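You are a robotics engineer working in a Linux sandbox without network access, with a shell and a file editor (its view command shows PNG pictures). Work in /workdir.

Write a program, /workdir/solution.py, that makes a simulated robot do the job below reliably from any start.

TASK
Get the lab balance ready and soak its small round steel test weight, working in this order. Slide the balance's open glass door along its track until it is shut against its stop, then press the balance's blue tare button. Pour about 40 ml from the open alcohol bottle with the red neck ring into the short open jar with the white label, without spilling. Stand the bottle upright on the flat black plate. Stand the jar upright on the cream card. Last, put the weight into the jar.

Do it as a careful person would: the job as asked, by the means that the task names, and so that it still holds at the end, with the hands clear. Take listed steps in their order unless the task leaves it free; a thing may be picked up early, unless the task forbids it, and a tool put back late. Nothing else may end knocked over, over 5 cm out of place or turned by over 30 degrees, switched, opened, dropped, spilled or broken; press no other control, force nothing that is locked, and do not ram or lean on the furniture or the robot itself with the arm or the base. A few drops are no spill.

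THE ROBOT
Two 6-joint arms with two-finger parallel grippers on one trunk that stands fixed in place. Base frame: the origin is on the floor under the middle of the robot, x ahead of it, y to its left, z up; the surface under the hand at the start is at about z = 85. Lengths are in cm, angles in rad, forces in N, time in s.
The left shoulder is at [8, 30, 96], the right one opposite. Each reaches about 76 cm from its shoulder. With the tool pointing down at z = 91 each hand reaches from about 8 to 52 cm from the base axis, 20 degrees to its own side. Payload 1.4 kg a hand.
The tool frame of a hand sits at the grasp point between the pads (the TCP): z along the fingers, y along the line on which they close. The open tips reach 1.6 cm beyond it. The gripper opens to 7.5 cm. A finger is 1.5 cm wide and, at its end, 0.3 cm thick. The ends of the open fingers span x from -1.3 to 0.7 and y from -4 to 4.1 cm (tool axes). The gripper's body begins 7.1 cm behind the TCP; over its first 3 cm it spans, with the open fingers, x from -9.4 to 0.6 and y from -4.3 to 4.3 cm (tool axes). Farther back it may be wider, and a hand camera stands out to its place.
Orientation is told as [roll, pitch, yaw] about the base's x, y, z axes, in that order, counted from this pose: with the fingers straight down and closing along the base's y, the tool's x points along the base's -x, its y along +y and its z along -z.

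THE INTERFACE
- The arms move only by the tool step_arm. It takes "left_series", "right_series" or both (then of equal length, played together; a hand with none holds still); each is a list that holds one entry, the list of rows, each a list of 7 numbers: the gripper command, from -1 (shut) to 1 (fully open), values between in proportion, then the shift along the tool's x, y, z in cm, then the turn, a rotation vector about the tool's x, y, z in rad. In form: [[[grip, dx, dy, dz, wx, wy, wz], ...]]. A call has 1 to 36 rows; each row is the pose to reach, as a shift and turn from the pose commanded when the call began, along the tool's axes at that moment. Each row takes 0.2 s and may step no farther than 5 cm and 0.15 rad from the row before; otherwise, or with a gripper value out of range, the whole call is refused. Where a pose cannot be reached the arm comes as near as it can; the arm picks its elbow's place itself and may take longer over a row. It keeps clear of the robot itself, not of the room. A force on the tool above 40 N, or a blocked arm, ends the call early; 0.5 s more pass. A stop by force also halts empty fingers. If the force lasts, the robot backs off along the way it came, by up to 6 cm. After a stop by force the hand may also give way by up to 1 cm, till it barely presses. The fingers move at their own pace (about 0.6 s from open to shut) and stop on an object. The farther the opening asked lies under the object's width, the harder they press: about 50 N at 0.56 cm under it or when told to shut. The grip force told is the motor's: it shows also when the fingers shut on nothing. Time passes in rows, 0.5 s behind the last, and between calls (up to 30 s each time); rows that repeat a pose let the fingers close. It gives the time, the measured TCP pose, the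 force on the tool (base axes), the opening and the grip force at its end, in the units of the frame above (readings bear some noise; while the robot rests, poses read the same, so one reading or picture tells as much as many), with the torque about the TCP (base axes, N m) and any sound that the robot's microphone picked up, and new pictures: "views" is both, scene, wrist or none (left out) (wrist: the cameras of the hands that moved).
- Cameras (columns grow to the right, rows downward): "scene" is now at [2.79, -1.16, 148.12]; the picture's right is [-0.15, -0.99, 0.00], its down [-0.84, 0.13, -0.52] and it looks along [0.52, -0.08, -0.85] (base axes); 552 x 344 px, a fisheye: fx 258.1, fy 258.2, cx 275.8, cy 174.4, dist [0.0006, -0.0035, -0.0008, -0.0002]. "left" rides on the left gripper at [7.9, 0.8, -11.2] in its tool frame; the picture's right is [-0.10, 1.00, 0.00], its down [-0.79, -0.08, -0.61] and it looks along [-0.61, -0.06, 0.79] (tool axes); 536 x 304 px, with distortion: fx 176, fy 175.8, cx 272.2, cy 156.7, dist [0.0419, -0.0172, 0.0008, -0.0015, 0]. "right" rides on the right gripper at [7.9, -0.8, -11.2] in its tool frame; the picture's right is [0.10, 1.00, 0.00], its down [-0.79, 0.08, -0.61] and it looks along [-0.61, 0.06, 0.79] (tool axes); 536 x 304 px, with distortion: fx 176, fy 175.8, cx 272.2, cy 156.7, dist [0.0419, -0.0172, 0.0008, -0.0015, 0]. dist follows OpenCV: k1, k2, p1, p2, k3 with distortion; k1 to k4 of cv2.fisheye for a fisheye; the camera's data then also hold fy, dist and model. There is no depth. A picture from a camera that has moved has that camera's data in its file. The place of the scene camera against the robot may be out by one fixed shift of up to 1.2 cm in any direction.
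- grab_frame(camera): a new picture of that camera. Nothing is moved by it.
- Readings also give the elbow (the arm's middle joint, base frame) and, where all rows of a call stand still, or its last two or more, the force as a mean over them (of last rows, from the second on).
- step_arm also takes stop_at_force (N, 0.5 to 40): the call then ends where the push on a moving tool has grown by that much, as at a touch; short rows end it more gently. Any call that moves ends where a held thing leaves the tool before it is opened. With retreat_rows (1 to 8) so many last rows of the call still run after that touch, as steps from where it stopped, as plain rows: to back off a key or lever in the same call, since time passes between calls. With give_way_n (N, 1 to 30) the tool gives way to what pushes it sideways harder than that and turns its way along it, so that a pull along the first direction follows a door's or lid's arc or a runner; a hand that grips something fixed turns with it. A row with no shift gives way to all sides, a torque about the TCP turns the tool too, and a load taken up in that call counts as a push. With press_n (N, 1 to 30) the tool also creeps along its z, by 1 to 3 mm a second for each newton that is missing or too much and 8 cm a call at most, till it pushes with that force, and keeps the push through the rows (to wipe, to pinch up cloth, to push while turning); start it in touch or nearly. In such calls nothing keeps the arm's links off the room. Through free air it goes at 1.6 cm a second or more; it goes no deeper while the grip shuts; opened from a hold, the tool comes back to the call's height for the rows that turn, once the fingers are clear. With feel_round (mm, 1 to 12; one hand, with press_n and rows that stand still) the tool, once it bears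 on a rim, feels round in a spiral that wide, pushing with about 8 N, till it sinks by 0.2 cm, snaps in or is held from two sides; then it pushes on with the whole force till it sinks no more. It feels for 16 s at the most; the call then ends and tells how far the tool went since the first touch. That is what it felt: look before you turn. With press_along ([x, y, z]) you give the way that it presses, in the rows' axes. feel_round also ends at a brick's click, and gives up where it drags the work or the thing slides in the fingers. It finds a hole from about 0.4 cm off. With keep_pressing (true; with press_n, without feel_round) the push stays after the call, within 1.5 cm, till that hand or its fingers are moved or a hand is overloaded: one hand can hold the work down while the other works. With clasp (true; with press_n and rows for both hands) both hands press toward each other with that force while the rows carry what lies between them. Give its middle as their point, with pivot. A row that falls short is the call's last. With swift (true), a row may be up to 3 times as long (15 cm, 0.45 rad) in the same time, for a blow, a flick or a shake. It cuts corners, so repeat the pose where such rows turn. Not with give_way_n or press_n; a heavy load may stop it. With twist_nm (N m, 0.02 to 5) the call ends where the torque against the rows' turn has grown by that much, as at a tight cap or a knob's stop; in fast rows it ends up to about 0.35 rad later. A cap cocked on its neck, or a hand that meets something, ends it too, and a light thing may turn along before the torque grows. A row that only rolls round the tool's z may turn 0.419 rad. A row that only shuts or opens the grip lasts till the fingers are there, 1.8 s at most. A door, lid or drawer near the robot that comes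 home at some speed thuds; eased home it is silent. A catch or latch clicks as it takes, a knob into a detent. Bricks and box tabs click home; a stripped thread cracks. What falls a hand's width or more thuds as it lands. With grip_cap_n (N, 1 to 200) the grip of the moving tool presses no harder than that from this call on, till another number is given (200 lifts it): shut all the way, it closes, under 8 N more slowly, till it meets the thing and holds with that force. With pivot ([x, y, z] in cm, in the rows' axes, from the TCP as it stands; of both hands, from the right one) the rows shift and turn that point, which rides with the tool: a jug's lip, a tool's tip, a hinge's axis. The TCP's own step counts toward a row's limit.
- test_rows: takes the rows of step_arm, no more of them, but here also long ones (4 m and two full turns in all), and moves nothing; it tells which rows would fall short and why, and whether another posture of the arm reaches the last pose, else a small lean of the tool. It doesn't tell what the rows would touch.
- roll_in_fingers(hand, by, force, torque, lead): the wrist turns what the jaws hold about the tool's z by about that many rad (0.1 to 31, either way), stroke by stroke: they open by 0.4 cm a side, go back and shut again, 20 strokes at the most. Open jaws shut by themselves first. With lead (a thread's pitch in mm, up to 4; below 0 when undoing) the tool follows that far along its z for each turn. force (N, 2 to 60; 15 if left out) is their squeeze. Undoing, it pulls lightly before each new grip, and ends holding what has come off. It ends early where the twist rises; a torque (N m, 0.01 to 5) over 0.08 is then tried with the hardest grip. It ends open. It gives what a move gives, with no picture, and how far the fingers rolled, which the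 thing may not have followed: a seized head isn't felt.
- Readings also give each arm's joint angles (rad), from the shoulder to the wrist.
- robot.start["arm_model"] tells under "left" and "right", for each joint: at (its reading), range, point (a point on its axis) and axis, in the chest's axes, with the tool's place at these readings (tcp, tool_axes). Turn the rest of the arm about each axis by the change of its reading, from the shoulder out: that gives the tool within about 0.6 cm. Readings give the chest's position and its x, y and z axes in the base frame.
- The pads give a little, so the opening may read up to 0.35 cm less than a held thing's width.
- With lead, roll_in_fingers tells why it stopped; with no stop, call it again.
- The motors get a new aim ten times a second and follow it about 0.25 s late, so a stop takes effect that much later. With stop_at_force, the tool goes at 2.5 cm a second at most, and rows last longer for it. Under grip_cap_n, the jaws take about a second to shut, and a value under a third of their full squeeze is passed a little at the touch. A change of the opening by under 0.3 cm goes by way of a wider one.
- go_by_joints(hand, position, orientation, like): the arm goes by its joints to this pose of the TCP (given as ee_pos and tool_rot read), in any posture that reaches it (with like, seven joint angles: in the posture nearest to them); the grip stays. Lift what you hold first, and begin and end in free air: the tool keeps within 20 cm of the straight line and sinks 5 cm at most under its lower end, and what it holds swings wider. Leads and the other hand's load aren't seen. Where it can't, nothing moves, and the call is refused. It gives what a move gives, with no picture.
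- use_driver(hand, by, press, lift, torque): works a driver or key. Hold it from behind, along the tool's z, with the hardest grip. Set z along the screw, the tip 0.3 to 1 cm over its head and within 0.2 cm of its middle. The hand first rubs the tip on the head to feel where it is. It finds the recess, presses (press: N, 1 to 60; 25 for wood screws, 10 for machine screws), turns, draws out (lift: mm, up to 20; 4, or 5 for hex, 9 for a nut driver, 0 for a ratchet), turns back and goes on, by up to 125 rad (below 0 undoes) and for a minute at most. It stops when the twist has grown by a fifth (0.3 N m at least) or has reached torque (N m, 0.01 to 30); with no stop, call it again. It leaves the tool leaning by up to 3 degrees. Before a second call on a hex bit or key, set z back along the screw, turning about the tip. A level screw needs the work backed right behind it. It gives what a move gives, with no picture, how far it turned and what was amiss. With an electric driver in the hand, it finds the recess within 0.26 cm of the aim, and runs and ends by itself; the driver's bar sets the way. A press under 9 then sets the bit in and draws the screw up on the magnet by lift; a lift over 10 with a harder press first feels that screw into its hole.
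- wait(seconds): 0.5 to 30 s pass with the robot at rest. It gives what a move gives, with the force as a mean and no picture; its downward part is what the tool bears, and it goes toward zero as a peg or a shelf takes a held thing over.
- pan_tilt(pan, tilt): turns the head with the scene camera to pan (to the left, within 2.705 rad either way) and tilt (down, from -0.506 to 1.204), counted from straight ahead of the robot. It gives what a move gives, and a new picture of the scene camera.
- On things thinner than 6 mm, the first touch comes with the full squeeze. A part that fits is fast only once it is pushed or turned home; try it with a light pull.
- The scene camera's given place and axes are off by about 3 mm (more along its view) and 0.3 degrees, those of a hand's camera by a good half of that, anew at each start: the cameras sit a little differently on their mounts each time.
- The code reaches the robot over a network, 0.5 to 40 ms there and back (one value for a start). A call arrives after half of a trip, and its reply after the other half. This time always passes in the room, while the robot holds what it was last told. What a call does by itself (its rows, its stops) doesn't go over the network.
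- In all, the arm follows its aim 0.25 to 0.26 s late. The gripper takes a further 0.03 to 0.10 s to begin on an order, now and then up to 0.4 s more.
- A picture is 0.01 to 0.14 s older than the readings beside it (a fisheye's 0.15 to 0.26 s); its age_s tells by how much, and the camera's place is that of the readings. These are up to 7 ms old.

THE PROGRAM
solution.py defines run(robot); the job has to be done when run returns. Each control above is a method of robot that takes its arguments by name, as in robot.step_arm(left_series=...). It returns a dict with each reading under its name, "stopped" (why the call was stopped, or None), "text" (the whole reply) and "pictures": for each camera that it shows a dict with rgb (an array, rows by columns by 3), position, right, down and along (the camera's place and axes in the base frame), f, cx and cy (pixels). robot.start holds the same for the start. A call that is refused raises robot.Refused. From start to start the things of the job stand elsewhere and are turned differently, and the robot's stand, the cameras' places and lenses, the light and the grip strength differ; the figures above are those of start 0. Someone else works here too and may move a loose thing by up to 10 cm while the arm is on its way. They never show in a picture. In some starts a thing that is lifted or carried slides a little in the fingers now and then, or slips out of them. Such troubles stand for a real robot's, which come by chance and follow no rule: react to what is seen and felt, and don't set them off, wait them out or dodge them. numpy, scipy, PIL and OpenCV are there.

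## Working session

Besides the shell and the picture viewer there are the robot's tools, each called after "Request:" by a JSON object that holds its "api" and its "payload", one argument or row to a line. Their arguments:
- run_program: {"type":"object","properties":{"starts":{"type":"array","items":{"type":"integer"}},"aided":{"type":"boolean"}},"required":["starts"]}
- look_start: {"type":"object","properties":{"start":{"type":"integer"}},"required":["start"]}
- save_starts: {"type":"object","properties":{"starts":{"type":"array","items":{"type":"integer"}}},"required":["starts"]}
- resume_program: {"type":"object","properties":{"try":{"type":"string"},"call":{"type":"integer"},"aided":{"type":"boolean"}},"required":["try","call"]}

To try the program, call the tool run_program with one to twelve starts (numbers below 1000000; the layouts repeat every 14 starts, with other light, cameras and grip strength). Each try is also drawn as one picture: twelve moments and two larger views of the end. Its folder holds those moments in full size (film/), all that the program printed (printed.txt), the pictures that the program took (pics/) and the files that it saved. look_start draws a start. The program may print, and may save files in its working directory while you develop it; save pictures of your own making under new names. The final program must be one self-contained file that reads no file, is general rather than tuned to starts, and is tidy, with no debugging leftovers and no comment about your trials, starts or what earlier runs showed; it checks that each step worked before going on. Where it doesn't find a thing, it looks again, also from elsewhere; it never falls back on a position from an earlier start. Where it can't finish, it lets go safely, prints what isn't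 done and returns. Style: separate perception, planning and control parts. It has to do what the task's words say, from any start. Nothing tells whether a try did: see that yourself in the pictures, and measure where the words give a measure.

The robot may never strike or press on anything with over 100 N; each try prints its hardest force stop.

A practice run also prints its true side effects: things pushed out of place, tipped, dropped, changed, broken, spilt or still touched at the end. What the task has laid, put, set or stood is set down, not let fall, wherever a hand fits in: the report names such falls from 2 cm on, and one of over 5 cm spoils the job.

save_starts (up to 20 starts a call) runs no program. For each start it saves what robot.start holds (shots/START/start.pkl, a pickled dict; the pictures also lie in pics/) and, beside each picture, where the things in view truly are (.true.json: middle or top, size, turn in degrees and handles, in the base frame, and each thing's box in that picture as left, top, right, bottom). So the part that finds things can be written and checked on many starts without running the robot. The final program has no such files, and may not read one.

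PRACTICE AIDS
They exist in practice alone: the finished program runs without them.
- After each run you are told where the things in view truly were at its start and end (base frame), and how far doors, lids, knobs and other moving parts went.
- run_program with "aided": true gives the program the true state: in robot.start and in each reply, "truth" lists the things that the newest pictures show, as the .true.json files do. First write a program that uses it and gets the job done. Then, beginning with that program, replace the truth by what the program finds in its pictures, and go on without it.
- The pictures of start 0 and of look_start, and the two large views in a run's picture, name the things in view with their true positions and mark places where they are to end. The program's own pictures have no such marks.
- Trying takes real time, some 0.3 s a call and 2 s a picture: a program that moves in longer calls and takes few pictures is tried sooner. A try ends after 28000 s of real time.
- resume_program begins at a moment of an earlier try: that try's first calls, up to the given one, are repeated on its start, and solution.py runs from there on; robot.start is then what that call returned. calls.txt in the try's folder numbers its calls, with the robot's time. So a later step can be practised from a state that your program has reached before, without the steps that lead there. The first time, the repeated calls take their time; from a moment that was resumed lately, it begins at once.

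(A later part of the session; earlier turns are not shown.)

```bash
cd /workdir; cat src/0_base.py src/2a_model.py
```

```text
"""Shut the balance's door, tare it, pour alcohol into the jar, stand both away and soak the weight.

The file has four parts: perception, planning, control, and the job that ties them together.
Lengths are in cm, angles in rad, forces in N and volumes in ml; places are in the base frame.
"""
from collections import namedtuple
from itertools import product

import cv2
import numpy as np
from scipy import ndimage
from scipy.optimize import brentq, least_squares
from scipy.spatial.transform import Rotation

DEG = np.pi / 180
UP = np.array([0.0, 0.0, 1.0])
BENCH = 85.0
SIDES = ("left", "right")


class Failed(Exception):
    """A step could not be done."""


# ======================================================================================
# Shapes of the things
# ======================================================================================

class Round:
    """A turned shape, given by (radius, height) pairs from its foot to its top."""

    def __init__(self, *profile):
        self.profile = np.array(profile, float)
        self.radius = self.profile[:, 0].max()
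        self.height = self.profile[-1, 1]

    def radius_at(self, height):
        return np.interp(height, self.profile[:, 1], self.profile[:, 0])


SHAPES = {
    "bottle": Round((2.8, 0), (3.1, 0.4), (3.1, 9.3), (2.8, 10.1), (1.8, 10.9), (1.65, 11.2), (1.65, 12.8)),
    "jar": Round((2.5, 0), (2.8, 0.4), (2.8, 6.5), (2.55, 7.2), (2.35, 7.7), (2.35, 8.8)),
    "beaker": Round((3.5, 0), (3.5, 9.0), (3.8, 9.5)),
    "weight": Round((1.2, 0), (1.2, 2.5), (0.42, 2.7), (0.42, 3.0), (0.75, 3.2), (0.75, 3.45), (0.5, 3.6)),
}
FLATS = {"plate": (9.2, 6.2, 0.3), "card": (10.5, 7.4, 0.03)}
LOADS = {"bottle": 1.5, "jar": 1.2, "weight": 1.0}
LIP_RADIUS = 1.5
WEIGHT_HEAD = 3.3


class Balance:
    """The balance at a place. Its own axes point to its front, out of its door, and up."""

    BUTTON = np.array([9.37, 6.02, 6.2])
    PANEL_NORMAL = np.array([0.38, 0.0, 0.925])
    KNOB_SHUT = np.array([3.0, 11.9, 19.7])
    TRACK = 10.8

    def __init__(self, x, y, yaw, gap=TRACK):
        self.origin = np.array([x, y, BENCH])
        self.yaw = yaw
        self.axes = rot(UP * yaw)
        self.gap = gap

    def place(self, local):
        return self.origin + np.asarray(local) @ self.axes.T

    def local(self, points):
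        return (points - self.origin) @ self.axes

    def knob(self, gap=None):
        return self.place(self.KNOB_SHUT - [self.gap if gap is None else gap, 0, 0])


# ======================================================================================
# Poses and paths
# ======================================================================================

Pose = namedtuple("Pose", "p R")
FINGERS_DOWN = np.diag([-1.0, 1.0, -1.0])


def norm(v):
    return np.linalg.norm(v, axis=-1)


def unit(v):
    return v / norm(v)[..., None]


def level(v):
    """The horizontal part of a vector."""
    return v * np.array([1.0, 1.0, 0.0])


def compass(heading):
    return np.array([np.cos(heading), np.sin(heading), 0.0])


def bearing(v):
    return np.arctan2(v[1], v[0])


def wrap(angle):
    return (angle + np.pi) % (2 * np.pi) - np.pi


def rot(vector):
    return Rotation.from_rotvec(vector).as_matrix()


def rotvec(matrix):
    return Rotation.from_matrix(matrix).as_rotvec()


def swing(a, b):
    """The least rotation that takes the direction a to the direction b."""
    axis = np.cross(a, b)
    return rot(axis / max(norm(axis), 1e-9) * np.arctan2(norm(axis), a @ b))


def aim(heading, lean, roll=0.0):
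    """Tool axes with the fingers raised from straight down by lean, toward heading, and rolled."""
    return rot(UP * heading) @ rot([0, -lean, 0]) @ FINGERS_DOWN @ rot(UP * roll)


def shifted(pose, by):
    return Pose(pose.p + by, pose.R)


def through(*poses, spacing=1.5, turn=0.08):
    """A path (a Pose of arrays) along straight lines through these poses."""
    points, axes = [poses[0].p[None]], [poses[0].R[None]]
    for a, b in zip(poses, poses[1:]):
        w = rotvec(b.R @ a.R.T)
        count = int(max(1, np.ceil(norm(b.p - a.p) / spacing), np.ceil(norm(w) / turn)))
        s = np.arange(1, count + 1)[:, None] / count
        points.append(a.p + s * (b.p - a.p))
        axes.append(rot(s * w) @ a.R)
    return Pose(np.concatenate(points), np.concatenate(axes))


def at(path, index):
    return Pose(path.p[index], path.R[index])


def circle(radius, height, count=24):
    a = np.arange(count) * 2 * np.pi / count
    return np.stack([radius * np.cos(a), radius * np.sin(a), np.full(count, height)], -1)


# ======================================================================================
# Planning
# ======================================================================================

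class Kinematics:
    """Closed-form kinematics of one arm: a turret, three parallel joints, and two in the wrist."""

    def __init__(self, model, chest):
        moving = [i for i, (low, high) in enumerate(model["range"]) if high > low]
        self.rest, self.limits, points, axes = (
            np.array(model[key], float)[moving] for key in ("at", "range", "point", "axis"))
        self.points, self.axes = points + chest, unit(axes)
        self.tool = Pose(np.array(model["tcp"]) + chest, rot(rotvec(np.array(model["tool_axes"]).T)))
        self.base = self.points[0]
        wrist = self.points[5] + self.axes[5] * ((self.points[4] - self.points[5]) @ self.axes[5])
        self.wrist = self.tool.R.T @ (wrist - self.tool.p)
        chain = np.vstack([self.points[1:4], wrist])
        plane = np.stack([(chain - self.base) @ np.cross(self.axes[1], UP), chain[:, 2]], -1)
        self.shoulder, self.links = plane[0], norm(np.diff(plane, axis=0))
        fingers = self.tool.R[:, 2]
        self.signs = np.round([self.axes[0] @ UP, -1, -1, -1,
                               self.axes[4] @ np.cross(fingers, self.axes[1]), self.axes[5] @ fingers])
        self.zero = self.rest - self.signs * self._solve(self.tool)[0]

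    def _solve(self, pose):
        wrist = pose.p + pose.R @ self.wrist
        out = unit(level(wrist - self.base))
        fingers = pose.R[..., 2]
        sideways = np.arcsin(np.clip((fingers * np.cross(UP, out)).sum(-1), -1, 1))
        hand = np.arctan2(fingers[..., 2], (fingers * out).sum(-1))
        upper, fore, last = self.links
        dr = norm(level(wrist - self.base)) - last * np.cos(hand) - self.shoulder[0]
        dz = wrist[..., 2] - last * np.sin(hand) - self.shoulder[1]
        bend = np.arccos(np.clip((dr ** 2 + dz ** 2 - upper ** 2 - fore ** 2) / (2 * upper * fore), -1, 1))
        rise = np.arctan2(dz, dr) + np.arctan2(fore * np.sin(bend), upper + fore * np.cos(bend))
        back = np.cos(hand)[..., None] * UP - np.sin(hand)[..., None] * out
        roll = np.arctan2((pose.R[..., 1] * back).sum(-1), -(pose.R[..., 0] * back).sum(-1))
        angles = np.stack([np.arctan2(out[..., 1], out[..., 0]), rise, -bend,
                           hand - rise + bend, sideways, roll], -1)
        shoulder = level(self.base) + self.shoulder[0] * out + self.shoulder[1] * UP
        elbow = shoulder + upper * (np.cos(rise)[..., None] * out + np.sin(rise)[..., None] * UP)
        knuckle = shoulder + dr[..., None] * out + dz[..., None] * UP
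        links = [elbow + s * (knuckle - elbow) for s in (0, 0.25, 0.5, 0.75, 1)]
        links += [(knuckle + wrist) / 2, wrist + 6 * back]
        return angles, np.stack(links, -2)

    def joints(self, pose):
        return self.zero + self.signs * self._solve(pose)[0]

    def posture(self, pose):
        """How far the joints stay from their ends, and the middles of balls that fill the links."""
        angles, links = self._solve(pose)
        q = self.zero + self.signs * angles
        slack = np.minimum(q - self.limits[:, 0], self.limits[:, 1] - q).min(-1)
        return np.minimum(slack, -angles[..., 2] - 0.15), links

    def forward(self, q):
        """The tool's pose at these joint angles, with a point on each joint's axis and that axis."""
        R, t, points, axes = np.eye(3), np.zeros(3), [], []
        for point, axis, angle in zip(self.points, self.axes, q - self.rest):
            points.append(R @ point + t)
            axes.append(R @ axis)
            step = cv2.Rodrigues(axis * angle)[0]
            R, t = R @ step, R @ (point - step @ point) + t
        return Pose(R @ self.tool.p + t, R @ self.tool.R), np.array(points), np.array(axes)

    def heading_to(self, point):
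        return bearing(point - self.base)


LINK_RADIUS = 3.7
# Sections of a finger along the tool's z: z, x of its back edge, thickness in front and at the back.
FINGER = [(1.6, -0.6, 0.2, 0.2), (0.6, -1.5, 0.4, 0.3), (-0.6, -2.6, 0.65, 0.5), (-2.0, -3.9, 1.15, 0.8),
          (-3.2, -5.0, 1.65, 1.0), (-4.5, -7.0, 2.2, 1.3), (-5.6, -9.7, 2.5, 1.5), (-7.0, -9.7, 2.5, 1.5)]
FINGER_FRONT = 0.65
PALM = [(x, y, z, 0.0) for x in (-9.9, -6.3, -2.7, 0.9) for y in (-4.3, 0, 4.3) for z in (-6.5, -8.5)]
MOTORS = [(-4.4, 0, -11, 3), (-4.4, 0, -15, 3), (-4.4, 0, -19, 3), (-8, 0, -10, 1.8)]
CAMERA_STALK = [(1, 0, -12.2, 0.6), (3.2, 0, -12.2, 0.7), (5.4, 0, -12, 0.9), (8.7, 0, -11.7, 2.0)]


def finger_balls(opening):
    balls = []
    for (z, back, front_thickness, back_thickness), side in product(FINGER, (-1, 1)):
        for s in (0, 0.5, 1):
            x = FINGER_FRONT + s * (back - FINGER_FRONT)
            thickness = front_thickness + s * (back_thickness - front_thickness)
            balls.append((x, side * (opening / 2 + thickness), z, 0.0))
        balls.append((back, side * opening / 2, z, 0.0))
    return np.array(balls)


def hand_balls(opening):
    """Balls (x, y, z, radius) in the tool's frame that stand for the hand."""
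    return np.vstack([finger_balls(opening), PALM, MOTORS, CAMERA_STALK])


class Hold(namedtuple("Hold", "name foot axis")):
    """A thing in the fingers: the middle of its foot and its axis, in the tool's frame."""

    @classmethod
    def of(cls, name, foot, pose):
        return cls(name, pose.R.T @ (foot - pose.p), pose.R.T @ UP)

    def balls(self):
        shape = SHAPES[self.name]
        frame = swing(UP, self.axis)
        rings = [circle(shape.radius_at(z), z, 10) for z in np.linspace(0.01, shape.height, 6)]
        points = self.foot + np.vstack(rings) @ frame.T
        return np.c_[points, np.zeros(len(points))]

    def upright(self, heading):
        """Tool axes that hold the thing upright with the fingers toward this heading."""
        R = swing(self.axis, UP)
        return rot(UP * (heading - bearing(np.cross(R[:, 1], UP)))) @ R

    def standing(self, foot, heading):
        R = self.upright(heading)
        return Pose(foot - R @ self.foot, R)


def box_distance(points, low, high):
    d = np.maximum(np.array(low) - points, points - np.array(high))
    return norm(np.maximum(d, 0)) + np.minimum(d.max(-1), 0)


class World:
    """What is known of the bench: the balance, where the things stand, and the rest as clutter."""

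    def __init__(self):
        self.balance = None
        self.places = {}
        self.clutter = None

    def distance(self, points, skip=()):
        """From each point to the nearest obstacle above the bench."""
        best = np.full(points.shape[:-1], 50.0)
        if self.balance is not None and "balance" not in skip:
            q = self.balance.local(points)
            panel = (q - Balance.BUTTON) @ Balance.PANEL_NORMAL + 0.25
            parts = [box_distance(q, (-16.5, -10.5, 0), (6, 10.5, 8)),
                     np.maximum(box_distance(q, (5, -10.5, 0), (16.5, 10.5, 8)), panel),
                     box_distance(q, (-16.5, -10.2, 0), (6.1, 10.2, 31)),
                     box_distance(q, (-11.2 - self.balance.gap, 9.6, 8), (0, 10.2, 30))]
            if "knob" not in skip:
                parts.append(norm(points - self.balance.knob()) - 1.2)
            best = np.minimum(best, np.min(parts, 0))
        for name, foot in self.places.items():
            if name in SHAPES and name not in skip:
                shape = SHAPES[name]
                height = points[..., 2] - foot[2]
                out = norm(level(points - foot)) - shape.radius_at(height)
                over = height - shape.height
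                best = np.minimum(best, np.where((out > 0) & (over > 0), np.hypot(out, over),
                                                 np.maximum(out, over)))
        if self.clutter is not None:
            best = np.minimum(best, self.clutter.distance(points))
        return best
```

```bash
cd /workdir; cat src/2b_plan.py src/3_control.py
```

```text
OPEN = 7.5
Grasp = namedtuple("Grasp", "score side name opening near pose")
Placing = namedtuple("Placing", "score above pose away")
Reach = namedtuple("Reach", "score side R")
# How each thing is taken: the opening, the leans to try with what each costs, and the approach's length.
GRIPS = {
    "bottle": (OPEN, {68: 0.0, 62: 0.3, 74: 0.5}, 7.0),
    "jar": (OPEN, {58: 0.0, 48: 0.1, 66: 0.3, 38: 0.5, 72: 0.8}, 7.0),
    "weight": (5.0, {30: 0.0, 22: 0.2, 38: 0.1, 44: 0.3, 50: 0.6, 56: 1.2}, 4.5),
}
WEIGHT_PINCH = np.array([0.15, 0.0, 1.2])
DOOR_OPENING = 2.6
KNOB_IN_HAND = np.array([-0.3, 0.0, 0.65])
FINGERTIP = np.array([0.0, 0.0, 1.6])


def grasp_pose(name, foot, heading, lean):
    R = aim(heading, lean)
    if name == "weight":
        return Pose(foot + UP * WEIGHT_HEAD - R @ WEIGHT_PINCH, R)
    if name == "bottle":
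        height = max(6.8, 3.6 - (R @ CAMERA_STALK[-1][:3])[2])
    else:
        height = max(4.6, 3.6 - (R @ CAMERA_STALK[-1][:3])[2])
    return Pose(foot + UP * height + 0.2 * compass(heading), R)


def backed_off(name, pose, by):
    """The pose from which the fingers slide round a thing, or to which they leave it."""
    fingers = pose.R[:, 2]
    return shifted(pose, -by * (fingers if name == "weight" else unit(level(fingers)) - 0.1 * UP))


class Pour(namedtuple("Pour", "score hold R way lift")):
    """Tipping the held bottle along the horizontal direction way, from the upright tool axes R."""

    def pose(self, jar, tilt):
        lip = self.hold.foot + SHAPES["bottle"].height * self.hold.axis + LIP_RADIUS * self.R.T @ self.way
        degrees = np.asarray(tilt) / DEG
        back = np.interp(degrees, (0, 30, 55, 70), (8.0, 5.0, 1.8, 0.5))
        above = np.interp(degrees, (0, 30, 55, 70, 80), (6.0, 6.0, 2.6, 0.7, 0)) + np.interp(
            degrees, (0, 55), (0, self.lift))
        place = jar + UP * (SHAPES["jar"].height + above[..., None]) - self.way * back[..., None]
        R = rot(np.asarray(tilt)[..., None] * np.cross(UP, self.way)) @ self.R
        return Pose(place - R @ lip, R)


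def best_of(options):
    options = [option for option in options if option is not None]
    return max(options, key=lambda option: option.score) if options else None


class Planner:
    """Chooses hands, poses and paths that are in reach and clear of what the world holds."""

    def __init__(self, world, kinematics):
        self.world, self.kinematics = world, kinematics

    def room(self, side, path, opening, hold=None, skip=(), floor=0.0):
        """The room at each pose of a path, in cm; a joint near its end counts as little room."""
        balls = hand_balls(opening)
        own = len(balls)
        if hold is not None:
            balls, skip = np.vstack([balls, hold.balls()]), skip + (hold.name,)
        points = path.p[:, None] + np.einsum("nij,kj->nki", path.R, balls[:, :3])
        slack, links = self.kinematics[side].posture(path)
        over_bench = points[..., 2] - balls[:, 3] - BENCH + 1.0
        over_bench[:, own:] += floor
        return np.min([(self.world.distance(points, skip) - balls[:, 3]).min(1), over_bench.min(1),
                       self.world.distance(links, skip).min(1) - LINK_RADIUS, (slack - 0.03) * 25], 0)

    def headings(self, side, point, span, step):
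        """Headings round the straight one from the shoulder, each with its offset in degrees."""
        straight = self.kinematics[side].heading_to(point)
        return [(straight + offset * DEG, abs(offset)) for offset in range(-span, span + 1, step)]

    def parked(self, side):
        heading = 60 * DEG * (1 if side == "left" else -1)
        base = self.kinematics[side].base
        return Pose(level(base) + 24 * compass(heading) + UP * (BENCH + 16), aim(heading, 28 * DEG))

    def sweep(self, side, a, b):
        """A path from a to b that swings about the shoulder."""
        base = level(self.kinematics[side].base)
        first, turn = bearing(a.p - base), wrap(bearing(b.p - base) - bearing(a.p - base))
        back = rot(-UP * turn)
        straight = through(a, Pose(base + back @ (b.p - base), back @ b.R))
        arc = abs(turn) * max(norm(level(a.p - base)), norm(level(b.p - base)), 20)
        s = np.linspace(0, 1, max(len(straight.p), int(arc / 1.5) + 2))
        radius = np.interp(s, (0, 1), [norm(level(x.p - base)) for x in (a, b)])
        points = np.stack([base[0] + radius * np.cos(first + s * turn), base[1] + radius * np.sin(first + s * turn),
                           a.p[2] + s * (b.p[2] - a.p[2])], -1)
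        twist = rotvec(back @ b.R @ a.R.T)
        return Pose(points, rot(s[:, None] * turn * UP) @ rot(s[:, None] * twist) @ a.R)

    def _detour(self, side, pose, height, reach, style):
        base = level(self.kinematics[side].base)
        out = level(pose.p - base)
        far = base + unit(out) * min(norm(out), reach) + UP * max(pose.p[2], height)
        R = aim(bearing(out), 55 * DEG) if style == "straighten" else pose.R
        corner = level(far) + UP * pose.p[2] if style == "back" else level(pose.p) + UP * far[2]
        return [pose] + ([Pose(corner, pose.R)] if style in ("back", "up") else []) + [Pose(far, R)]

    def route(self, side, start, goal, opening, hold=None, skip=()):
        """The cheapest path with room to spare. A held thing stays upright, and low where it can."""
        if hold is None:
            heights, styles = BENCH + np.array([0, 12, 17, 22]), ("slant", "up", "back", "straighten")
        else:
            heights, styles = BENCH - (start.R @ hold.foot)[2] + np.array([0, 2.2, 6, 12, 16]), ("up", "back")
        options = []
        for height, reach, first, last in product(heights, (99, 58, 50, 42, 34, 26), styles, styles):
            out = self._detour(side, start, height, reach, first)
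            back = self._detour(side, goal, height, reach, last)[::-1]
            corners = np.array([pose.p for pose in out + back])
            cost = norm(np.diff(corners, axis=0)).sum() + 6 * ((first == "straighten") + (last == "straighten"))
            options.append((round(cost + (3 * height if hold else 0), 2), out, back))
        best, tried = (-np.inf, None), set()
        for cost, out, back in sorted(options, key=lambda option: option[0]):
            key = tuple(np.round([pose.p for pose in out + back], 1).ravel()) + (cost,)
            if key in tried:
                continue
            tried.add(key)
            parts = [through(*out), self.sweep(side, out[-1], back[0]), through(*back)]
            path = Pose(np.concatenate([x.p for x in parts]), np.concatenate([x.R for x in parts]))
            room = self.room(side, path, opening, hold, skip)
            gone = np.r_[0, np.cumsum(norm(np.diff(path.p, axis=0)))]
            wanted = np.minimum(2.5, np.minimum(room[0] + 0.2 * gone, room[-1] + 0.2 * (gone[-1] - gone)) - 0.3)
            spare = (room - wanted).min()
            if spare >= 0:
                return path
            if spare > best[0] and room.min() > min(0.6, room[0] - 0.2, room[-1] - 0.2):
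                best = (spare, path)
        if best[1] is None:
            raise Failed(f"no free way for the {side} hand")
        return best[1]

    def door(self):
        """The hand and tool axes with which to slide the door by its knob."""
        balance = self.world.balance
        inward, options = bearing(-balance.axes[:, 1]), []
        for side, offset, lean in product(SIDES, range(-35, 36, 5), (70, 78, 86, 94)):
            R = aim(inward + offset * DEG, lean * DEG)
            first, last = (Pose(balance.knob(gap) - R @ KNOB_IN_HAND, R) for gap in (balance.gap, -1.5))
            out = 6 * balance.axes[:, 1]
            path = through(shifted(first, out), first, last, shifted(last, out), spacing=3)
            room = self.room(side, shifted(path, 0.25 * out), DOOR_OPENING, skip=("knob",)).min()
            reach = (self.kinematics[side].posture(shifted(path, -0.1 * out))[0].min() - 0.03) * 25
            if min(room, reach) > 0.5:
                options.append(Reach(min(room, 1.5) + min(reach / 2, 3) - abs(offset) / 12 - abs(lean - 78) / 40,
                                     side, R))
        return best_of(options)

    def button(self):
        """The hand and tool axes with which to press the tare button with shut fingertips."""
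        balance = self.world.balance
        spot, normal = balance.place(Balance.BUTTON), balance.axes @ Balance.PANEL_NORMAL
        options = []
        for side in SIDES:
            for (heading, offset), lean, roll in product(self.headings(side, spot, 45, 15), range(20, 71, 5),
                                                         (0, -40, 40, -80, 80)):
                R = aim(heading, lean * DEG, roll * DEG)
                touch = Pose(spot - R @ FINGERTIP, R)
                path = through(shifted(touch, 4 * normal), touch, spacing=4)
                slack = self.kinematics[side].posture(shifted(path, -1.5 * normal))[0].min()
                if slack > 0.12:
                    room = self.room(side, shifted(path, 2 * normal), 0.0).min()
                    around = self.room(side, path, 3.0, skip=("balance",)).min()
                    slant = np.arccos(-R[:, 2] @ normal) / DEG
                    if min(room, around) > 0.7:
                        options.append(Reach(min(room, 1.6) + min(around, 3) + min(slack * 6, 2) - slant / 20
                                             - abs(roll) / 80 - offset / 90, side, R))
        return best_of(options)

    def grasp(self, side, name, lean):
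        """The best way for this hand to take a thing with this lean (degrees)."""
        foot, (opening, _, length) = self.world.places[name], GRIPS[name]
        options = []
        for heading, offset in self.headings(side, foot, 48, 8):
            pose = grasp_pose(name, foot, heading, lean * DEG)
            near = backed_off(name, pose, length)
            path = through(near, pose, shifted(pose, 2.5 * UP), spacing=2.5)
            room = self.room(side, path, opening, skip=(name,)).min()
            if room > 0.3:
                options.append(Grasp(min(room, 2.5) - offset / 60, side, name, opening, near, pose))
        return best_of(options)

    def placing(self, side, hold, foot):
        """The best way for this hand to stand the held thing at foot and leave it."""
        opening, _, length = GRIPS[hold.name]
        options = []
        for heading, offset in self.headings(side, foot, 48, 8):
            pose = hold.standing(foot, heading)
            above, away = shifted(pose, 2 * UP), backed_off(hold.name, pose, length)
            room = self.room(side, through(above, pose, away, spacing=2.5), opening, skip=(hold.name,)).min()
            room = min(room, self.room(side, through(above, pose), opening, hold, floor=9).min() + 0.5)
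            if room > 0.3:
                options.append(Placing(min(room, 2.5) - offset / 60, above, pose, away))
        return best_of(options)

    def dipping(self, side, hold, jar):
        """The best way for this hand to lower the held weight through the mouth of a jar at jar."""
        options = []
        for heading, offset in self.headings(side, jar, 40, 8):
            above = hold.standing(jar + UP * (SHAPES["jar"].height + 1.6), heading)
            pose = shifted(above, -7 * UP)
            room = self.room(side, through(above, pose, spacing=3.5), 3.0, hold, skip=("jar",)).min()
            if room > 0.3:
                options.append(Placing(min(room, 2.5) - offset / 60, above, pose, above))
        return best_of(options)

    def pour(self, side, hold, jar):
        """The best way to tip the held bottle over a jar at jar, with the stream clear of the fingers."""
        known, self.world.places["jar"] = self.world.places["jar"], jar
        tilts = np.array([0, 15, 30, 45, 55, 65, 72, 80, 90]) * DEG
        options = []
        for (heading, offset), turn, forward in product(self.headings(side, jar, 75, 15), (-1, 1), (25, 35, 45)):
            way = compass(heading + turn * (90 - forward) * DEG)
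            for lift in (2.8, 3.3, 3.8):
                plan = Pour(0, hold, hold.upright(heading), way, lift)
                path = plan.pose(jar, tilts)
                slack = self.kinematics[side].posture(path)[0].min()
                if slack < 0.12:
                    break
                if self.room(side, path, 6.2, hold).min() > 0.8:
                    room = self.room(side, path, 6.2, hold, skip=("jar",)).min()
                    options.append(plan._replace(score=min(room, 2.5) + min(slack * 4, 1.2) - 1.2 - offset / 150
                                                 - (lift - 2.8) / 2 - max(0, 40 - forward) / 25))
                    break
        self.world.places["jar"] = known
        return best_of(options)

    def take(self, name, uses, sides=SIDES):
        """The best grasp of a thing after which each of uses(side, hold) still has a plan."""
        options = []
        for side, (lean, cost) in product(sides, GRIPS[name][1].items()):
            grasp = self.grasp(side, name, lean)
            if grasp is not None:
                hold = Hold.of(name, self.world.places[name], grasp.pose)
                plans = [use(side, hold) for use in uses]
                if all(plans):
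                    scores = [grasp.score] + [plan.score for plan in plans]
                    options.append(grasp._replace(score=min(scores) + np.mean(scores) - 2 * cost))
        return best_of(options)


# ======================================================================================
# Control
# ======================================================================================

class Link:
    """The robot's calls, with the newest readings kept."""

    def __init__(self, robot):
        self.robot, self.readings = robot, robot.start

    def call(self, tool, **arguments):
        try:
            reply = getattr(self.robot, tool)(**arguments)
        except self.robot.Refused as refusal:
            raise Failed(f"the robot refused {tool}: {refusal}")
        if "left_ee_pos" in reply:
            self.readings = reply
        return reply


def paced(path, speed, spin):
    """Split a path into calls, each a list of poses 0.2 s apart that starts and ends gently."""
    turns = rotvec(path.R[1:] @ np.swapaxes(path.R[:-1], 1, 2))
    rows = np.maximum(norm(np.diff(path.p, axis=0)) / speed, norm(turns) / spin) / 0.2
    rows = np.r_[0, np.cumsum(rows + 1e-6)]
    ends = np.linspace(0, rows[-1], int(rows[-1] / 27) + 2)
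    for low, high in zip(ends, ends[1:]):
        count = int(np.ceil(high - low)) + (2 if high - low > 1 else 0)
        pace = np.minimum(np.minimum(np.arange(count) + 1, count - np.arange(count)), 3)
        index = np.interp(low + (high - low) * np.cumsum(pace) / pace.sum(), rows, np.arange(len(rows)))
        whole = np.minimum(index.astype(int), len(turns) - 1)
        part = (index - whole)[:, None]
        yield Pose(path.p[whole] + part * (path.p[whole + 1] - path.p[whole]),
                   rot(part * turns[whole]) @ path.R[whole])


class Arm:
    """Moves one arm. Its joints are springs with friction, so the commands lead the wanted poses."""

    STIFFNESS = np.array([8000, 8000, 8000, 1000, 1000, 1000.0])
    PLAY = np.array([0.25, 0.7, 0.55, 0.55, 0.3, 0.25]) * DEG
    MOST_TRIM = np.array([0.5, 1.0, 1.0, 2.0, 1.0, 1.0]) * DEG

    def __init__(self, link, side, kinematics):
        self.link, self.side, self.kinematics = link, side, kinematics
        self.command = self.pose
        self.grip = 1.0
        self.force = np.zeros(3)
        self.hold = None

    @property
    def pose(self):
        readings = self.link.readings
        R = Rotation.from_euler("xyz", readings[self.side + "_tool_rot"]).as_matrix() @ FINGERS_DOWN
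        return Pose(np.array(readings[self.side + "_ee_pos"], float), R)

    @property
    def opening(self):
        return self.link.readings[self.side + "_opening"]

    def _lead(self, q, force):
        """By how much the joints' commands must lead for the tool to exert this force."""
        tool, points, axes = self.kinematics.forward(q)
        return np.cross(axes, tool.p - points) @ force / self.STIFFNESS

    def _send(self, poses):
        """Play commanded poses; False if the robot ended the call early."""
        steps = through(self.command, *poses, spacing=4.8, turn=0.145)
        for first in range(1, len(steps.p), 36):
            part, (p, R) = at(steps, slice(first, first + 36)), self.command
            rows = np.c_[np.full(len(part.p), self.grip), (part.p - p) @ R, rotvec(R.T @ part.R)]
            reply = self.link.call("step_arm", **{self.side + "_series": [rows.tolist()]})
            if reply["stopped"] or "out of reach" in reply["text"]:
                self.command, self.force = self.pose, np.zeros(3)
                return False
            self.command = at(part, -1)
        return True

    def follow(self, path, speed=15.0, spin=0.6, force=None, fresh=False):
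        """Move along a path, the tool's push changing to force on the way. fresh forgets the trim."""
        kinematics, done = self.kinematics, True
        for poses in paced(path, speed, spin):
            q = kinematics.joints(self.pose)
            trim = kinematics.joints(self.command) - q - self._lead(q, self.force)
            play = np.clip(trim, -self.PLAY, self.PLAY)
            trim = np.zeros(6) if fresh else np.clip(trim - play, -self.MOST_TRIM, self.MOST_TRIM)
            forces = np.linspace(self.force, self.force if force is None else force, len(poses.p) + 1)[1:]
            commands = []
            for p, R, goal, push in zip(poses.p, poses.R, kinematics.joints(poses), forces):
                play, q = np.clip(play + 6 * (goal - q), -self.PLAY, self.PLAY), goal
                led = np.clip(q + play + trim + self._lead(q, push), *(kinematics.limits.T + [[0.02], [-0.02]]))
                plain, ahead = kinematics.forward(q)[0], kinematics.forward(led)[0]
                commands.append(Pose(p + ahead.p - plain.p, ahead.R @ plain.R.T @ R))
            self.force = forces[-1]
            done = self._send(commands)
            if not done:
                break
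        return done

    def move(self, *poses, **how):
        return self.follow(through(self.pose, *poses), **how)

    def settle(self, goal, within=0.15, tries=4):
        """Correct until the readings are at goal; gives the distance that is left."""
        for _ in range(tries):
            if norm(self.pose.p - goal.p) < within and norm(rotvec(self.pose.R @ goal.R.T)) < within * 4 * DEG:
                break
            self.move(goal, speed=5.0, spin=0.3)
        return norm(self.pose.p - goal.p)

    def relax(self, force=(0, 0, 0)):
        """Stay where the hand is and exert only this force."""
        self.follow(through(self.pose, self.pose), force=np.array(force, float), fresh=True)

    def set_opening(self, width):
        self.grip = float(np.clip(2 * width / OPEN - 1, -1, 1))
        self._send([self.command] * 4)
```

```bash
cd /workdir; cat dev/core.py dev/view.py dev/ov.py dev/data.py dev/t9.py
```

```text
import numpy as np, cv2, pickle, time
from scipy.spatial.transform import Rotation, Slerp

DOWN = np.diag([-1.0, 1.0, -1.0])
def unit(v):
    v = np.asarray(v, float); return v / np.linalg.norm(v, axis=-1, keepdims=True)
def rot(v):
    return cv2.Rodrigues(np.asarray(v, float))[0]
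def rotvec(R):
    return Rotation.from_matrix(R).as_rotvec()
def from_rpy(rpy):
    return Rotation.from_euler('xyz', rpy).as_matrix() @ DOWN
def to_rpy(R):
    return Rotation.from_matrix(R @ DOWN).as_euler('xyz')
def aim(heading, lean, roll=0.0):
    """fingers lean forward from straight down toward heading, rolled about own z"""
    return rot([0, 0, heading]) @ rot([0, -lean, 0]) @ DOWN @ rot([0, 0, roll])

class Camera:
    def __init__(s, pic):
        s.rgb = pic.get('rgb'); s.p = np.array(pic['position'], float)
        R = np.array([pic['right'], pic['down'], pic['along']], float).T
        u, _, vt = np.linalg.svd(R); s.R = u @ vt
        s.fx, s.fy, s.cx, s.cy = pic['f'], pic.get('fy', pic['f']), pic['cx'], pic['cy']
        s.dist = np.array(pic['dist'], float); s.fish = pic['model'] == 'fisheye'
    def project(s, P):
        c = (np.asarray(P, float) - s.p) @ s.R
        x, y, z = c[..., 0], c[..., 1], c[..., 2]; k = s.dist
        if s.fish:
            r = np.hypot(x, y) + 1e-9; t = np.arctan2(r, z); t2 = t * t
            g = t * (1 + t2 * (k[0] + t2 * (k[1] + t2 * (k[2] + t2 * k[3])))) / r
            u, v = x * g, y * g
        else:
            z = np.maximum(z, 1e-3); x = x / z; y = y / z; r2 = x * x + y * y
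            q = np.minimum(r2, 3.6)
            g = 1 + q * (k[0] + q * (k[1] + q * k[4]))
            u = x * g + 2 * k[2] * x * y + k[3] * (q + 2 * x * x) * (r2 < 3.6)
            v = y * g + k[2] * (q + 2 * y * y) * (r2 < 3.6) + 2 * k[3] * x * y
        return np.stack([s.fx * u + s.cx, s.fy * v + s.cy], -1)
    def ray(s, uv):
        uv = np.asarray(uv, float); sh = uv.shape[:-1]
        K = np.array([[s.fx, 0, s.cx], [0, s.fy, s.cy], [0, 0, 1]])
        pts = uv.reshape(-1, 1, 2)
        if s.fish: n = cv2.fisheye.undistortPoints(pts, K, s.dist)
        else: n = cv2.undistortPointsIter(pts, K, s.dist, None, None, (3, 30, 1e-6))
        d = np.c_[n.reshape(-1, 2), np.ones(len(n))]
        return unit(d @ s.R.T).reshape(sh + (3,))
    def hit(s, uv, z):
        d = s.ray(uv); return s.p + d * ((z - s.p[2]) / d[..., 2])[..., None]

class Kin:
    def __init__(s, model, chest):
        s.idx = [i for i, r in enumerate(model['range']) if r[1] > r[0]]
        g = lambda k: np.array(model[k], float)[s.idx]
        s.at, s.lim, s.pt, s.ax = g('at'), g('range'), g('point') + chest, unit(g('axis'))
        s.tcp = np.array(model['tcp']) + chest
        u, _, vt = np.linalg.svd(np.array(model['tool_axes']).T); s.R0 = u @ vt
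        Z = np.array([0, 0, 1.0])
        s.base = s.pt[0]
        wrist = s.pt[5] + s.ax[5] * ((s.pt[4] - s.pt[5]) @ s.ax[5])
        s.wrist = s.R0.T @ (wrist - s.tcp)
        chain = np.array([s.pt[1], s.pt[2], s.pt[3], wrist])
        out = np.cross(s.ax[1], Z)
        flat = np.c_[(chain - s.base) @ out, chain[:, 2]]
        s.shoulder = flat[0]; links = np.diff(flat, axis=0)
        s.length = np.linalg.norm(links, axis=1)
        s.sign = np.array([s.ax[0] @ Z, -1, -1, -1, s.ax[4] @ np.cross(s.R0[:, 2], s.ax[1]), s.ax[5] @ s.R0[:, 2]]).round()
        s.zero = s.at - s.sign * s._angles(s.tcp, s.R0)[0]
    def _angles(s, p, R):
        w = p + R @ s.wrist
        d = w - s.base
        az = np.arctan2(d[..., 1], d[..., 0]); c, n = np.cos(az), np.sin(az); o = np.zeros_like(az)
        out, side, up = np.stack([c, n, o], -1), np.stack([-n, c, o], -1), np.array([0, 0, 1.0])
        z = R[..., 2]
        swing = np.arcsin(np.clip((z * side).sum(-1), -1, 1))
        a4 = np.arctan2(z[..., 2], (z * out).sum(-1))
        r4 = np.hypot(d[..., 0], d[..., 1]) - s.length[2] * np.cos(a4); z4 = w[..., 2] - s.length[2] * np.sin(a4)
        dr, dz = r4 - s.shoulder[0], z4 - s.shoulder[1]; D = np.hypot(dr, dz)
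        l1, l2 = s.length[:2]
        cb = (D * D - l1 * l1 - l2 * l2) / (2 * l1 * l2)
        bend = np.arccos(np.clip(cb, -1, 1))
        a2 = np.arctan2(dz, dr) + np.arctan2(l2 * np.sin(bend), l1 + l2 * np.cos(bend))
        k = np.cos(a4)[..., None] * up - np.sin(a4)[..., None] * out
        roll = np.arctan2((R[..., 1] * k).sum(-1), -(R[..., 0] * k).sum(-1))
        A = np.stack([az, a2, -bend, a4 - a2 + bend, swing, roll], -1)
        P = lambda r, h: np.stack([s.base[0] + r * c, s.base[1] + r * n, h + o], -1)
        chain = np.stack([P(s.shoulder[0], s.shoulder[1]), P(s.shoulder[0] + l1 * np.cos(a2), s.shoulder[1] + l1 * np.sin(a2)), P(r4, z4), w], -2)
        return A, chain, bend
    def ik(s, p, R):
        A, chain, bend = s._angles(np.asarray(p, float), np.asarray(R, float))
        q = s.zero + s.sign * A
        margin = np.minimum(np.minimum(q - s.lim[:, 0], s.lim[:, 1] - q).min(-1), bend - 0.2)
        return q, margin, chain
    def fk(s, q, full=False):
        R = np.eye(3); t = np.zeros(3); pts = []; axs = []
        for i in range(6):
            pts.append(R @ s.pt[i] + t); axs.append(R @ s.ax[i])
            Ri = rot(s.ax[i] * (q[i] - s.at[i]))
            t = R @ (s.pt[i] - Ri @ s.pt[i]) + t; R = R @ Ri
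        if full: return R @ s.tcp + t, R @ s.R0, np.array(pts), np.array(axs)
        return R @ s.tcp + t, R @ s.R0

class Bot:
    def __init__(s, robot):
        s.robot = robot; s.last = robot.start; s.log = []
        s.grip = {h: float(np.clip(s.last[h + '_opening'] / 3.75 - 1, -1, 1)) for h in ('left', 'right')}
        s.cmd = {h: s.pose(h) for h in ('left', 'right')}
        s.kin = {h: Kin(robot.start['arm_model'][h], np.array(robot.start['chest position'])) for h in ('left', 'right')}
    def pose(s, h):
        return np.array(s.last[h + '_ee_pos'], float), from_rpy(s.last[h + '_tool_rot'])
    def note(s, tag, r):
        s.log.append((tag, r, {h: s.cmd[h] for h in s.cmd}))
        if 'left_ee_pos' in r: s.last = r
        return r
    def rows(s, h, way, step=3.0, turn=0.12, grip=None, hold=0):
        p0, R0 = s.cmd[h]; out = []; pa, Ra = p0, R0
        if grip is not None: s.grip[h] = grip
        for p, R in way:
            w = rotvec(Ra.T @ R)
            n = int(max(1, np.ceil(np.linalg.norm(p - pa) / step), np.ceil(np.linalg.norm(w) / turn)))
            for i in range(1, n + 1):
                out.append((pa + (p - pa) * i / n, Ra @ rot(w * i / n)))
            pa, Ra = p, R
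        return out + [out[-1]] * hold
    def play(s, plans, tag='', **kw):
        n = max(len(v) for v in plans.values())
        plans = {h: v + [v[-1]] * (n - len(v)) for h, v in plans.items()}
        for h, v in plans.items():
            m = s.kin[h].ik(np.array([x[0] for x in v]), np.array([x[1] for x in v]))[1]
            assert m.min() > 0.0, (tag, h, m.round(2))
        for a in range(0, n, 36):
            args = dict(kw)
            if a + 36 < n: args.pop('views', None)
            for h, v in plans.items():
                p0, R0 = s.cmd[h]
                args[h + '_series'] = [[[float(s.grip[h])] + (R0.T @ (p - p0)).tolist() + rotvec(R0.T @ R).tolist() for p, R in v[a:a + 36]]]
            r = s.robot.step_arm(**args)
            for h, v in plans.items(): s.cmd[h] = v[a:a + 36][-1]
            s.note(tag, r)
            if 'out of reach' in r['text']: print([l for l in r['text'].split('\n') if 'out of reach' in l])
            if r['stopped'] or 'out of reach' in r['text']:
                print('STOPPED', tag, r['stopped'])
                for h in plans: s.cmd[h] = s.pose(h)
                break
        for h in plans:
            p, R = s.pose(h)
            print(tag, h, 't=%.1f' % r['time'], 'cmd', s.cmd[h][0].round(2), 'err', (p - s.cmd[h][0]).round(2), np.degrees(rotvec(R @ s.cmd[h][1].T)).round(1), 'F', r[h + '_ft_force'], 'open', r[h + '_opening'], r[h + '_grip_force'])
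        return r
    def go(s, h, *way, step=3.0, turn=0.12, grip=None, hold=0, tag='', **kw):
        way = [(np.array(p, float), R) for p, R in way]
        return s.play({h: s.rows(h, way, step, turn, grip, hold)}, tag, **kw)
    def bias(s, h):
        p, R = s.pose(h); return s.cmd[h][0] - p, s.cmd[h][1] @ R.T
    def glide(s, h, *way, **kw):
        dp, dR = s.bias(h)
        return s.go(h, *[(np.array(p) + dp, dR @ R) for p, R in way], **kw)
    def settle(s, h, p, R, n=3, tol=0.15, **kw):
        for _ in range(n):
            q, Q = s.pose(h)
            e = np.linalg.norm(q - p); a = np.degrees(np.linalg.norm(rotvec(Q @ R.T)))
            print('   settle', (q - p).round(2), np.degrees(rotvec(Q @ R.T)).round(1))
            if e < tol and a < 0.6: break
            s.glide(h, (p, R), hold=1, tag='settle', **kw)
    def shot(s, cam, tag=''):
        r = s.robot.grab_frame(camera=cam); s.note(tag, r); return r
    def save(s, name='log.pkl'):
        pickle.dump([('start', s.robot.start, None)] + s.log, open(name, 'wb'))
import sys,cv2,numpy as np
def load(f,sc=2.0,crop=None):
    im=cv2.imread(f)
    if 'scene' not in f and 'film' not in f: im=im[::-1,::-1]
    if crop: im=im[crop[1]:crop[3],crop[0]:crop[2]]
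    return cv2.resize(np.ascontiguousarray(im),None,fx=sc,fy=sc,interpolation=cv2.INTER_CUBIC)
def grid(ims,n,out='/tmp/v.png'):
    h=max(i.shape[0] for i in ims); w=max(i.shape[1] for i in ims)
    ims=[cv2.copyMakeBorder(i,0,h-i.shape[0]+2,0,w-i.shape[1]+2,cv2.BORDER_CONSTANT) for i in ims]
    while len(ims)%n: ims.append(np.zeros_like(ims[0]))
    cv2.imwrite(out,np.vstack([np.hstack(ims[i:i+n]) for i in range(0,len(ims),n)]))
if __name__=='__main__':
    d=sys.argv[1]; n=int(sys.argv[2]); sc=float(sys.argv[3]); crop=None; names=sys.argv[4:]
    if ',' in names[0]: crop=[int(x) for x in names[0].split(',')]; names=names[1:]
    import glob
    d=glob.glob(f'/workdir/runs/{d}*')[0]
    grid([load(f'{d}/pics/{x}.png',sc,crop) for x in names],n)
from core import *
from view import grid
import glob,json
def loadlog(n):
    d=glob.glob(f'/workdir/runs/{n}*')[0]
    return pickle.load(open(d+'/log.pkl','rb'))
def circle(c,r,z,n=40):
    a=np.linspace(0,2*np.pi,n); return np.c_[c[0]+r*np.cos(a),c[1]+r*np.sin(a),np.full(n,z)]
def rect(c,sz,yaw,z):
    a=np.radians(yaw); R=np.array([[np.cos(a),-np.sin(a)],[np.sin(a),np.cos(a)]])
    k=np.array([[1,1],[1,-1],[-1,-1],[-1,1],[1,1]])*np.array(sz[:2])/2
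    P=np.concatenate([np.linspace(k[i],k[i+1],10) for i in range(4)])@R.T+c[:2]
    return np.c_[P,np.full(len(P),z)]
def shapes(things):
    out=[]
    for t in things:
        n=t['name']; c=np.array(t['centre'])
        if n=='alcohol bottle': out+=[circle(c,3.1,85),circle(c,1.9,96.2),circle(c,1.7,97.8)]
        if n=='nozzle tip jar': out+=[circle(c,2.8,85),circle(c,2.4,93.8)]
        if n=='lab beaker': out+=[circle(c,3.5,85),circle(c,3.5,94.5)]
        if n=='test weight': out+=[circle(c,1.2,85),circle(c,.7,88.6)]
        if n in('black shim plate','lot card'): out+=[rect(c,t['size'],t['yaw'],t['foot_top_z'][1])]
        if n=='lab balance': out+=[rect(c,t['size'],t['yaw'],85.8)]
        if n=='balance pan': out+=[circle(c,4.5,95.1)]
        if 'handles' in t: out+=[circle(t['handles'][0],.15,t['handles'][0][2])]
    return out
def draw(cam,curves,sc=3,crop=None,col=(0,255,0),flip=None):
    im=cv2.resize(cam.rgb[...,::-1].copy(),None,fx=sc,fy=sc,interpolation=cv2.INTER_CUBIC)
    for P in curves:
        ok=((P-cam.p)@cam.R[:,2]>1).all()
        if ok: cv2.polylines(im,[(((cam.project(P)+.5)*sc-.5)*16).astype(np.int32)],False,col,1,cv2.LINE_AA,4)
    if not cam.fish if flip is None else flip: im=im[::-1,::-1]
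    if crop: im=im[int(crop[1]*sc):int(crop[3]*sc),int(crop[0]*sc):int(crop[2]*sc)]
    return np.ascontiguousarray(im)
if __name__=='__main__':
    L=loadlog('004'); T=L[0][1]['truth']
    ims=[]
    for tag,r,c in L:
        for k,p in r.get('pictures',{}).items():
            if (tag,k) in [('jar','left'),('bottle far','right'),('knob','right'),('pan','scene')]:
                ims.append(draw(Camera(p),shapes(T),1.6) if k!='scene' else draw(Camera(p),shapes(T),3,(150,70,435,232)))
    grid(ims,2)
from ov import *
import os
def start(s):
    st=pickle.load(open(f'/workdir/shots/{s}/start.pkl','rb')); T={}
    for c in ['scene','left','right']:
        for t in json.load(open(f'/workdir/shots/{s}/pics/000_{c}.true.json'))['things']: T.setdefault(t['name'],t)
    return st,T
def balance_truth(T):
    d=T['lab balance side door']; a=np.array(d['axis'][:2]); ang=np.radians(round(np.degrees(np.arctan2(-a[1],-a[0]))/15)*15)
    F=np.array([np.cos(ang),np.sin(ang),0]); S=np.array([-F[1],F[0],0])
    o=np.array(d['handles'][0])+F*(7.8-(10.8-d['now']))-S*11.89; o[2]=85
    return o,np.c_[F,S,[0,0,1]]
import sys,time,json,pickle
src=''.join(open('/workdir/src/'+f).read() for f in ['0_base.py','2a_model.py','2b_plan.py'])
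import data
exec(src)
NAMES={'bottle':'alcohol bottle','jar':'nozzle tip jar','beaker':'lab beaker','weight':'test weight','plate':'black shim plate','card':'lot card'}
def desc(R):
    z=R[:,2]; return 'h%.0f l%.0f'%(bearing(z)/DEG,np.arccos(-z[2])/DEG)+(' roll%.0f'%(np.arcsin(R[2,1])/DEG) if abs(R[2,1])>.05 else '')
for s in [0,1,2,3,4,5,6,7,8,9,11,12,13]:
    st,T=data.start(s); o,B=data.balance_truth(T)
    w=World(); w.balance=Balance(o[0],o[1],bearing(B[:,0]))
    for k,n in NAMES.items():
        if n in T: w.places[k]=np.r_[T[n]['centre'][:2],85.]
    w.places.setdefault('weight',np.array([50,42,85.]))
    K={h:Kinematics(st['arm_model'][h],np.array(st['chest position'])) for h in SIDES}
    P=Planner(w,K); t=time.time(); out=[]
    d=P.door(); out.append('door %s %.1f %s'%(d.side,d.score,desc(d.R)) if d else 'door NONE')
    w.balance.gap=0
    d=P.button(); out.append('btn %s %.1f %s'%(d.side,d.score,desc(d.R)) if d else 'btn NONE')
    g=P.take('bottle',[lambda s,h:P.placing(s,h,w.places['plate']),lambda s,h:P.pour(s,h,w.places['jar'])])
    if g:
        h=Hold.of('bottle',w.places['bottle'],g.pose); pr=P.pour(g.side,h,w.places['jar'])
        out.append('bottle %s %.1f %s; pour %.1f %s way %.0f lift %.1f'%(g.side,g.score,desc(g.pose.R),pr.score,desc(pr.R),wrap(bearing(pr.way)-bearing(pr.R[:,2]))/DEG,pr.lift))
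        r=P.route(g.side,P.parked(g.side),g.near,7.5); r=P.route(g.side,shifted(g.pose,2*UP),pr.pose(w.places['jar'],0.),6.2,h); out.append('zmax %.1f'%(r.p[:,2].max()-g.pose.p[2]))
    else: out.append('bottle NONE')
    w.places['bottle']=w.places['plate']
    g=P.take('jar',[lambda s,h:P.placing(s,h,w.places['card'])]); out.append('jar %s %.1f %s'%(g.side,g.score,desc(g.pose.R)) if g else 'jar NONE')
    w.places['jar']=w.places['card']
    g=P.take('weight',[lambda s,h:P.dipping(s,h,w.places['card'])]); out.append('weight %s %.1f %s'%(g.side,g.score,desc(g.pose.R)) if g else 'weight NONE')
    print(s,'%.1fs'%(time.time()-t),' | '.join(out))
```

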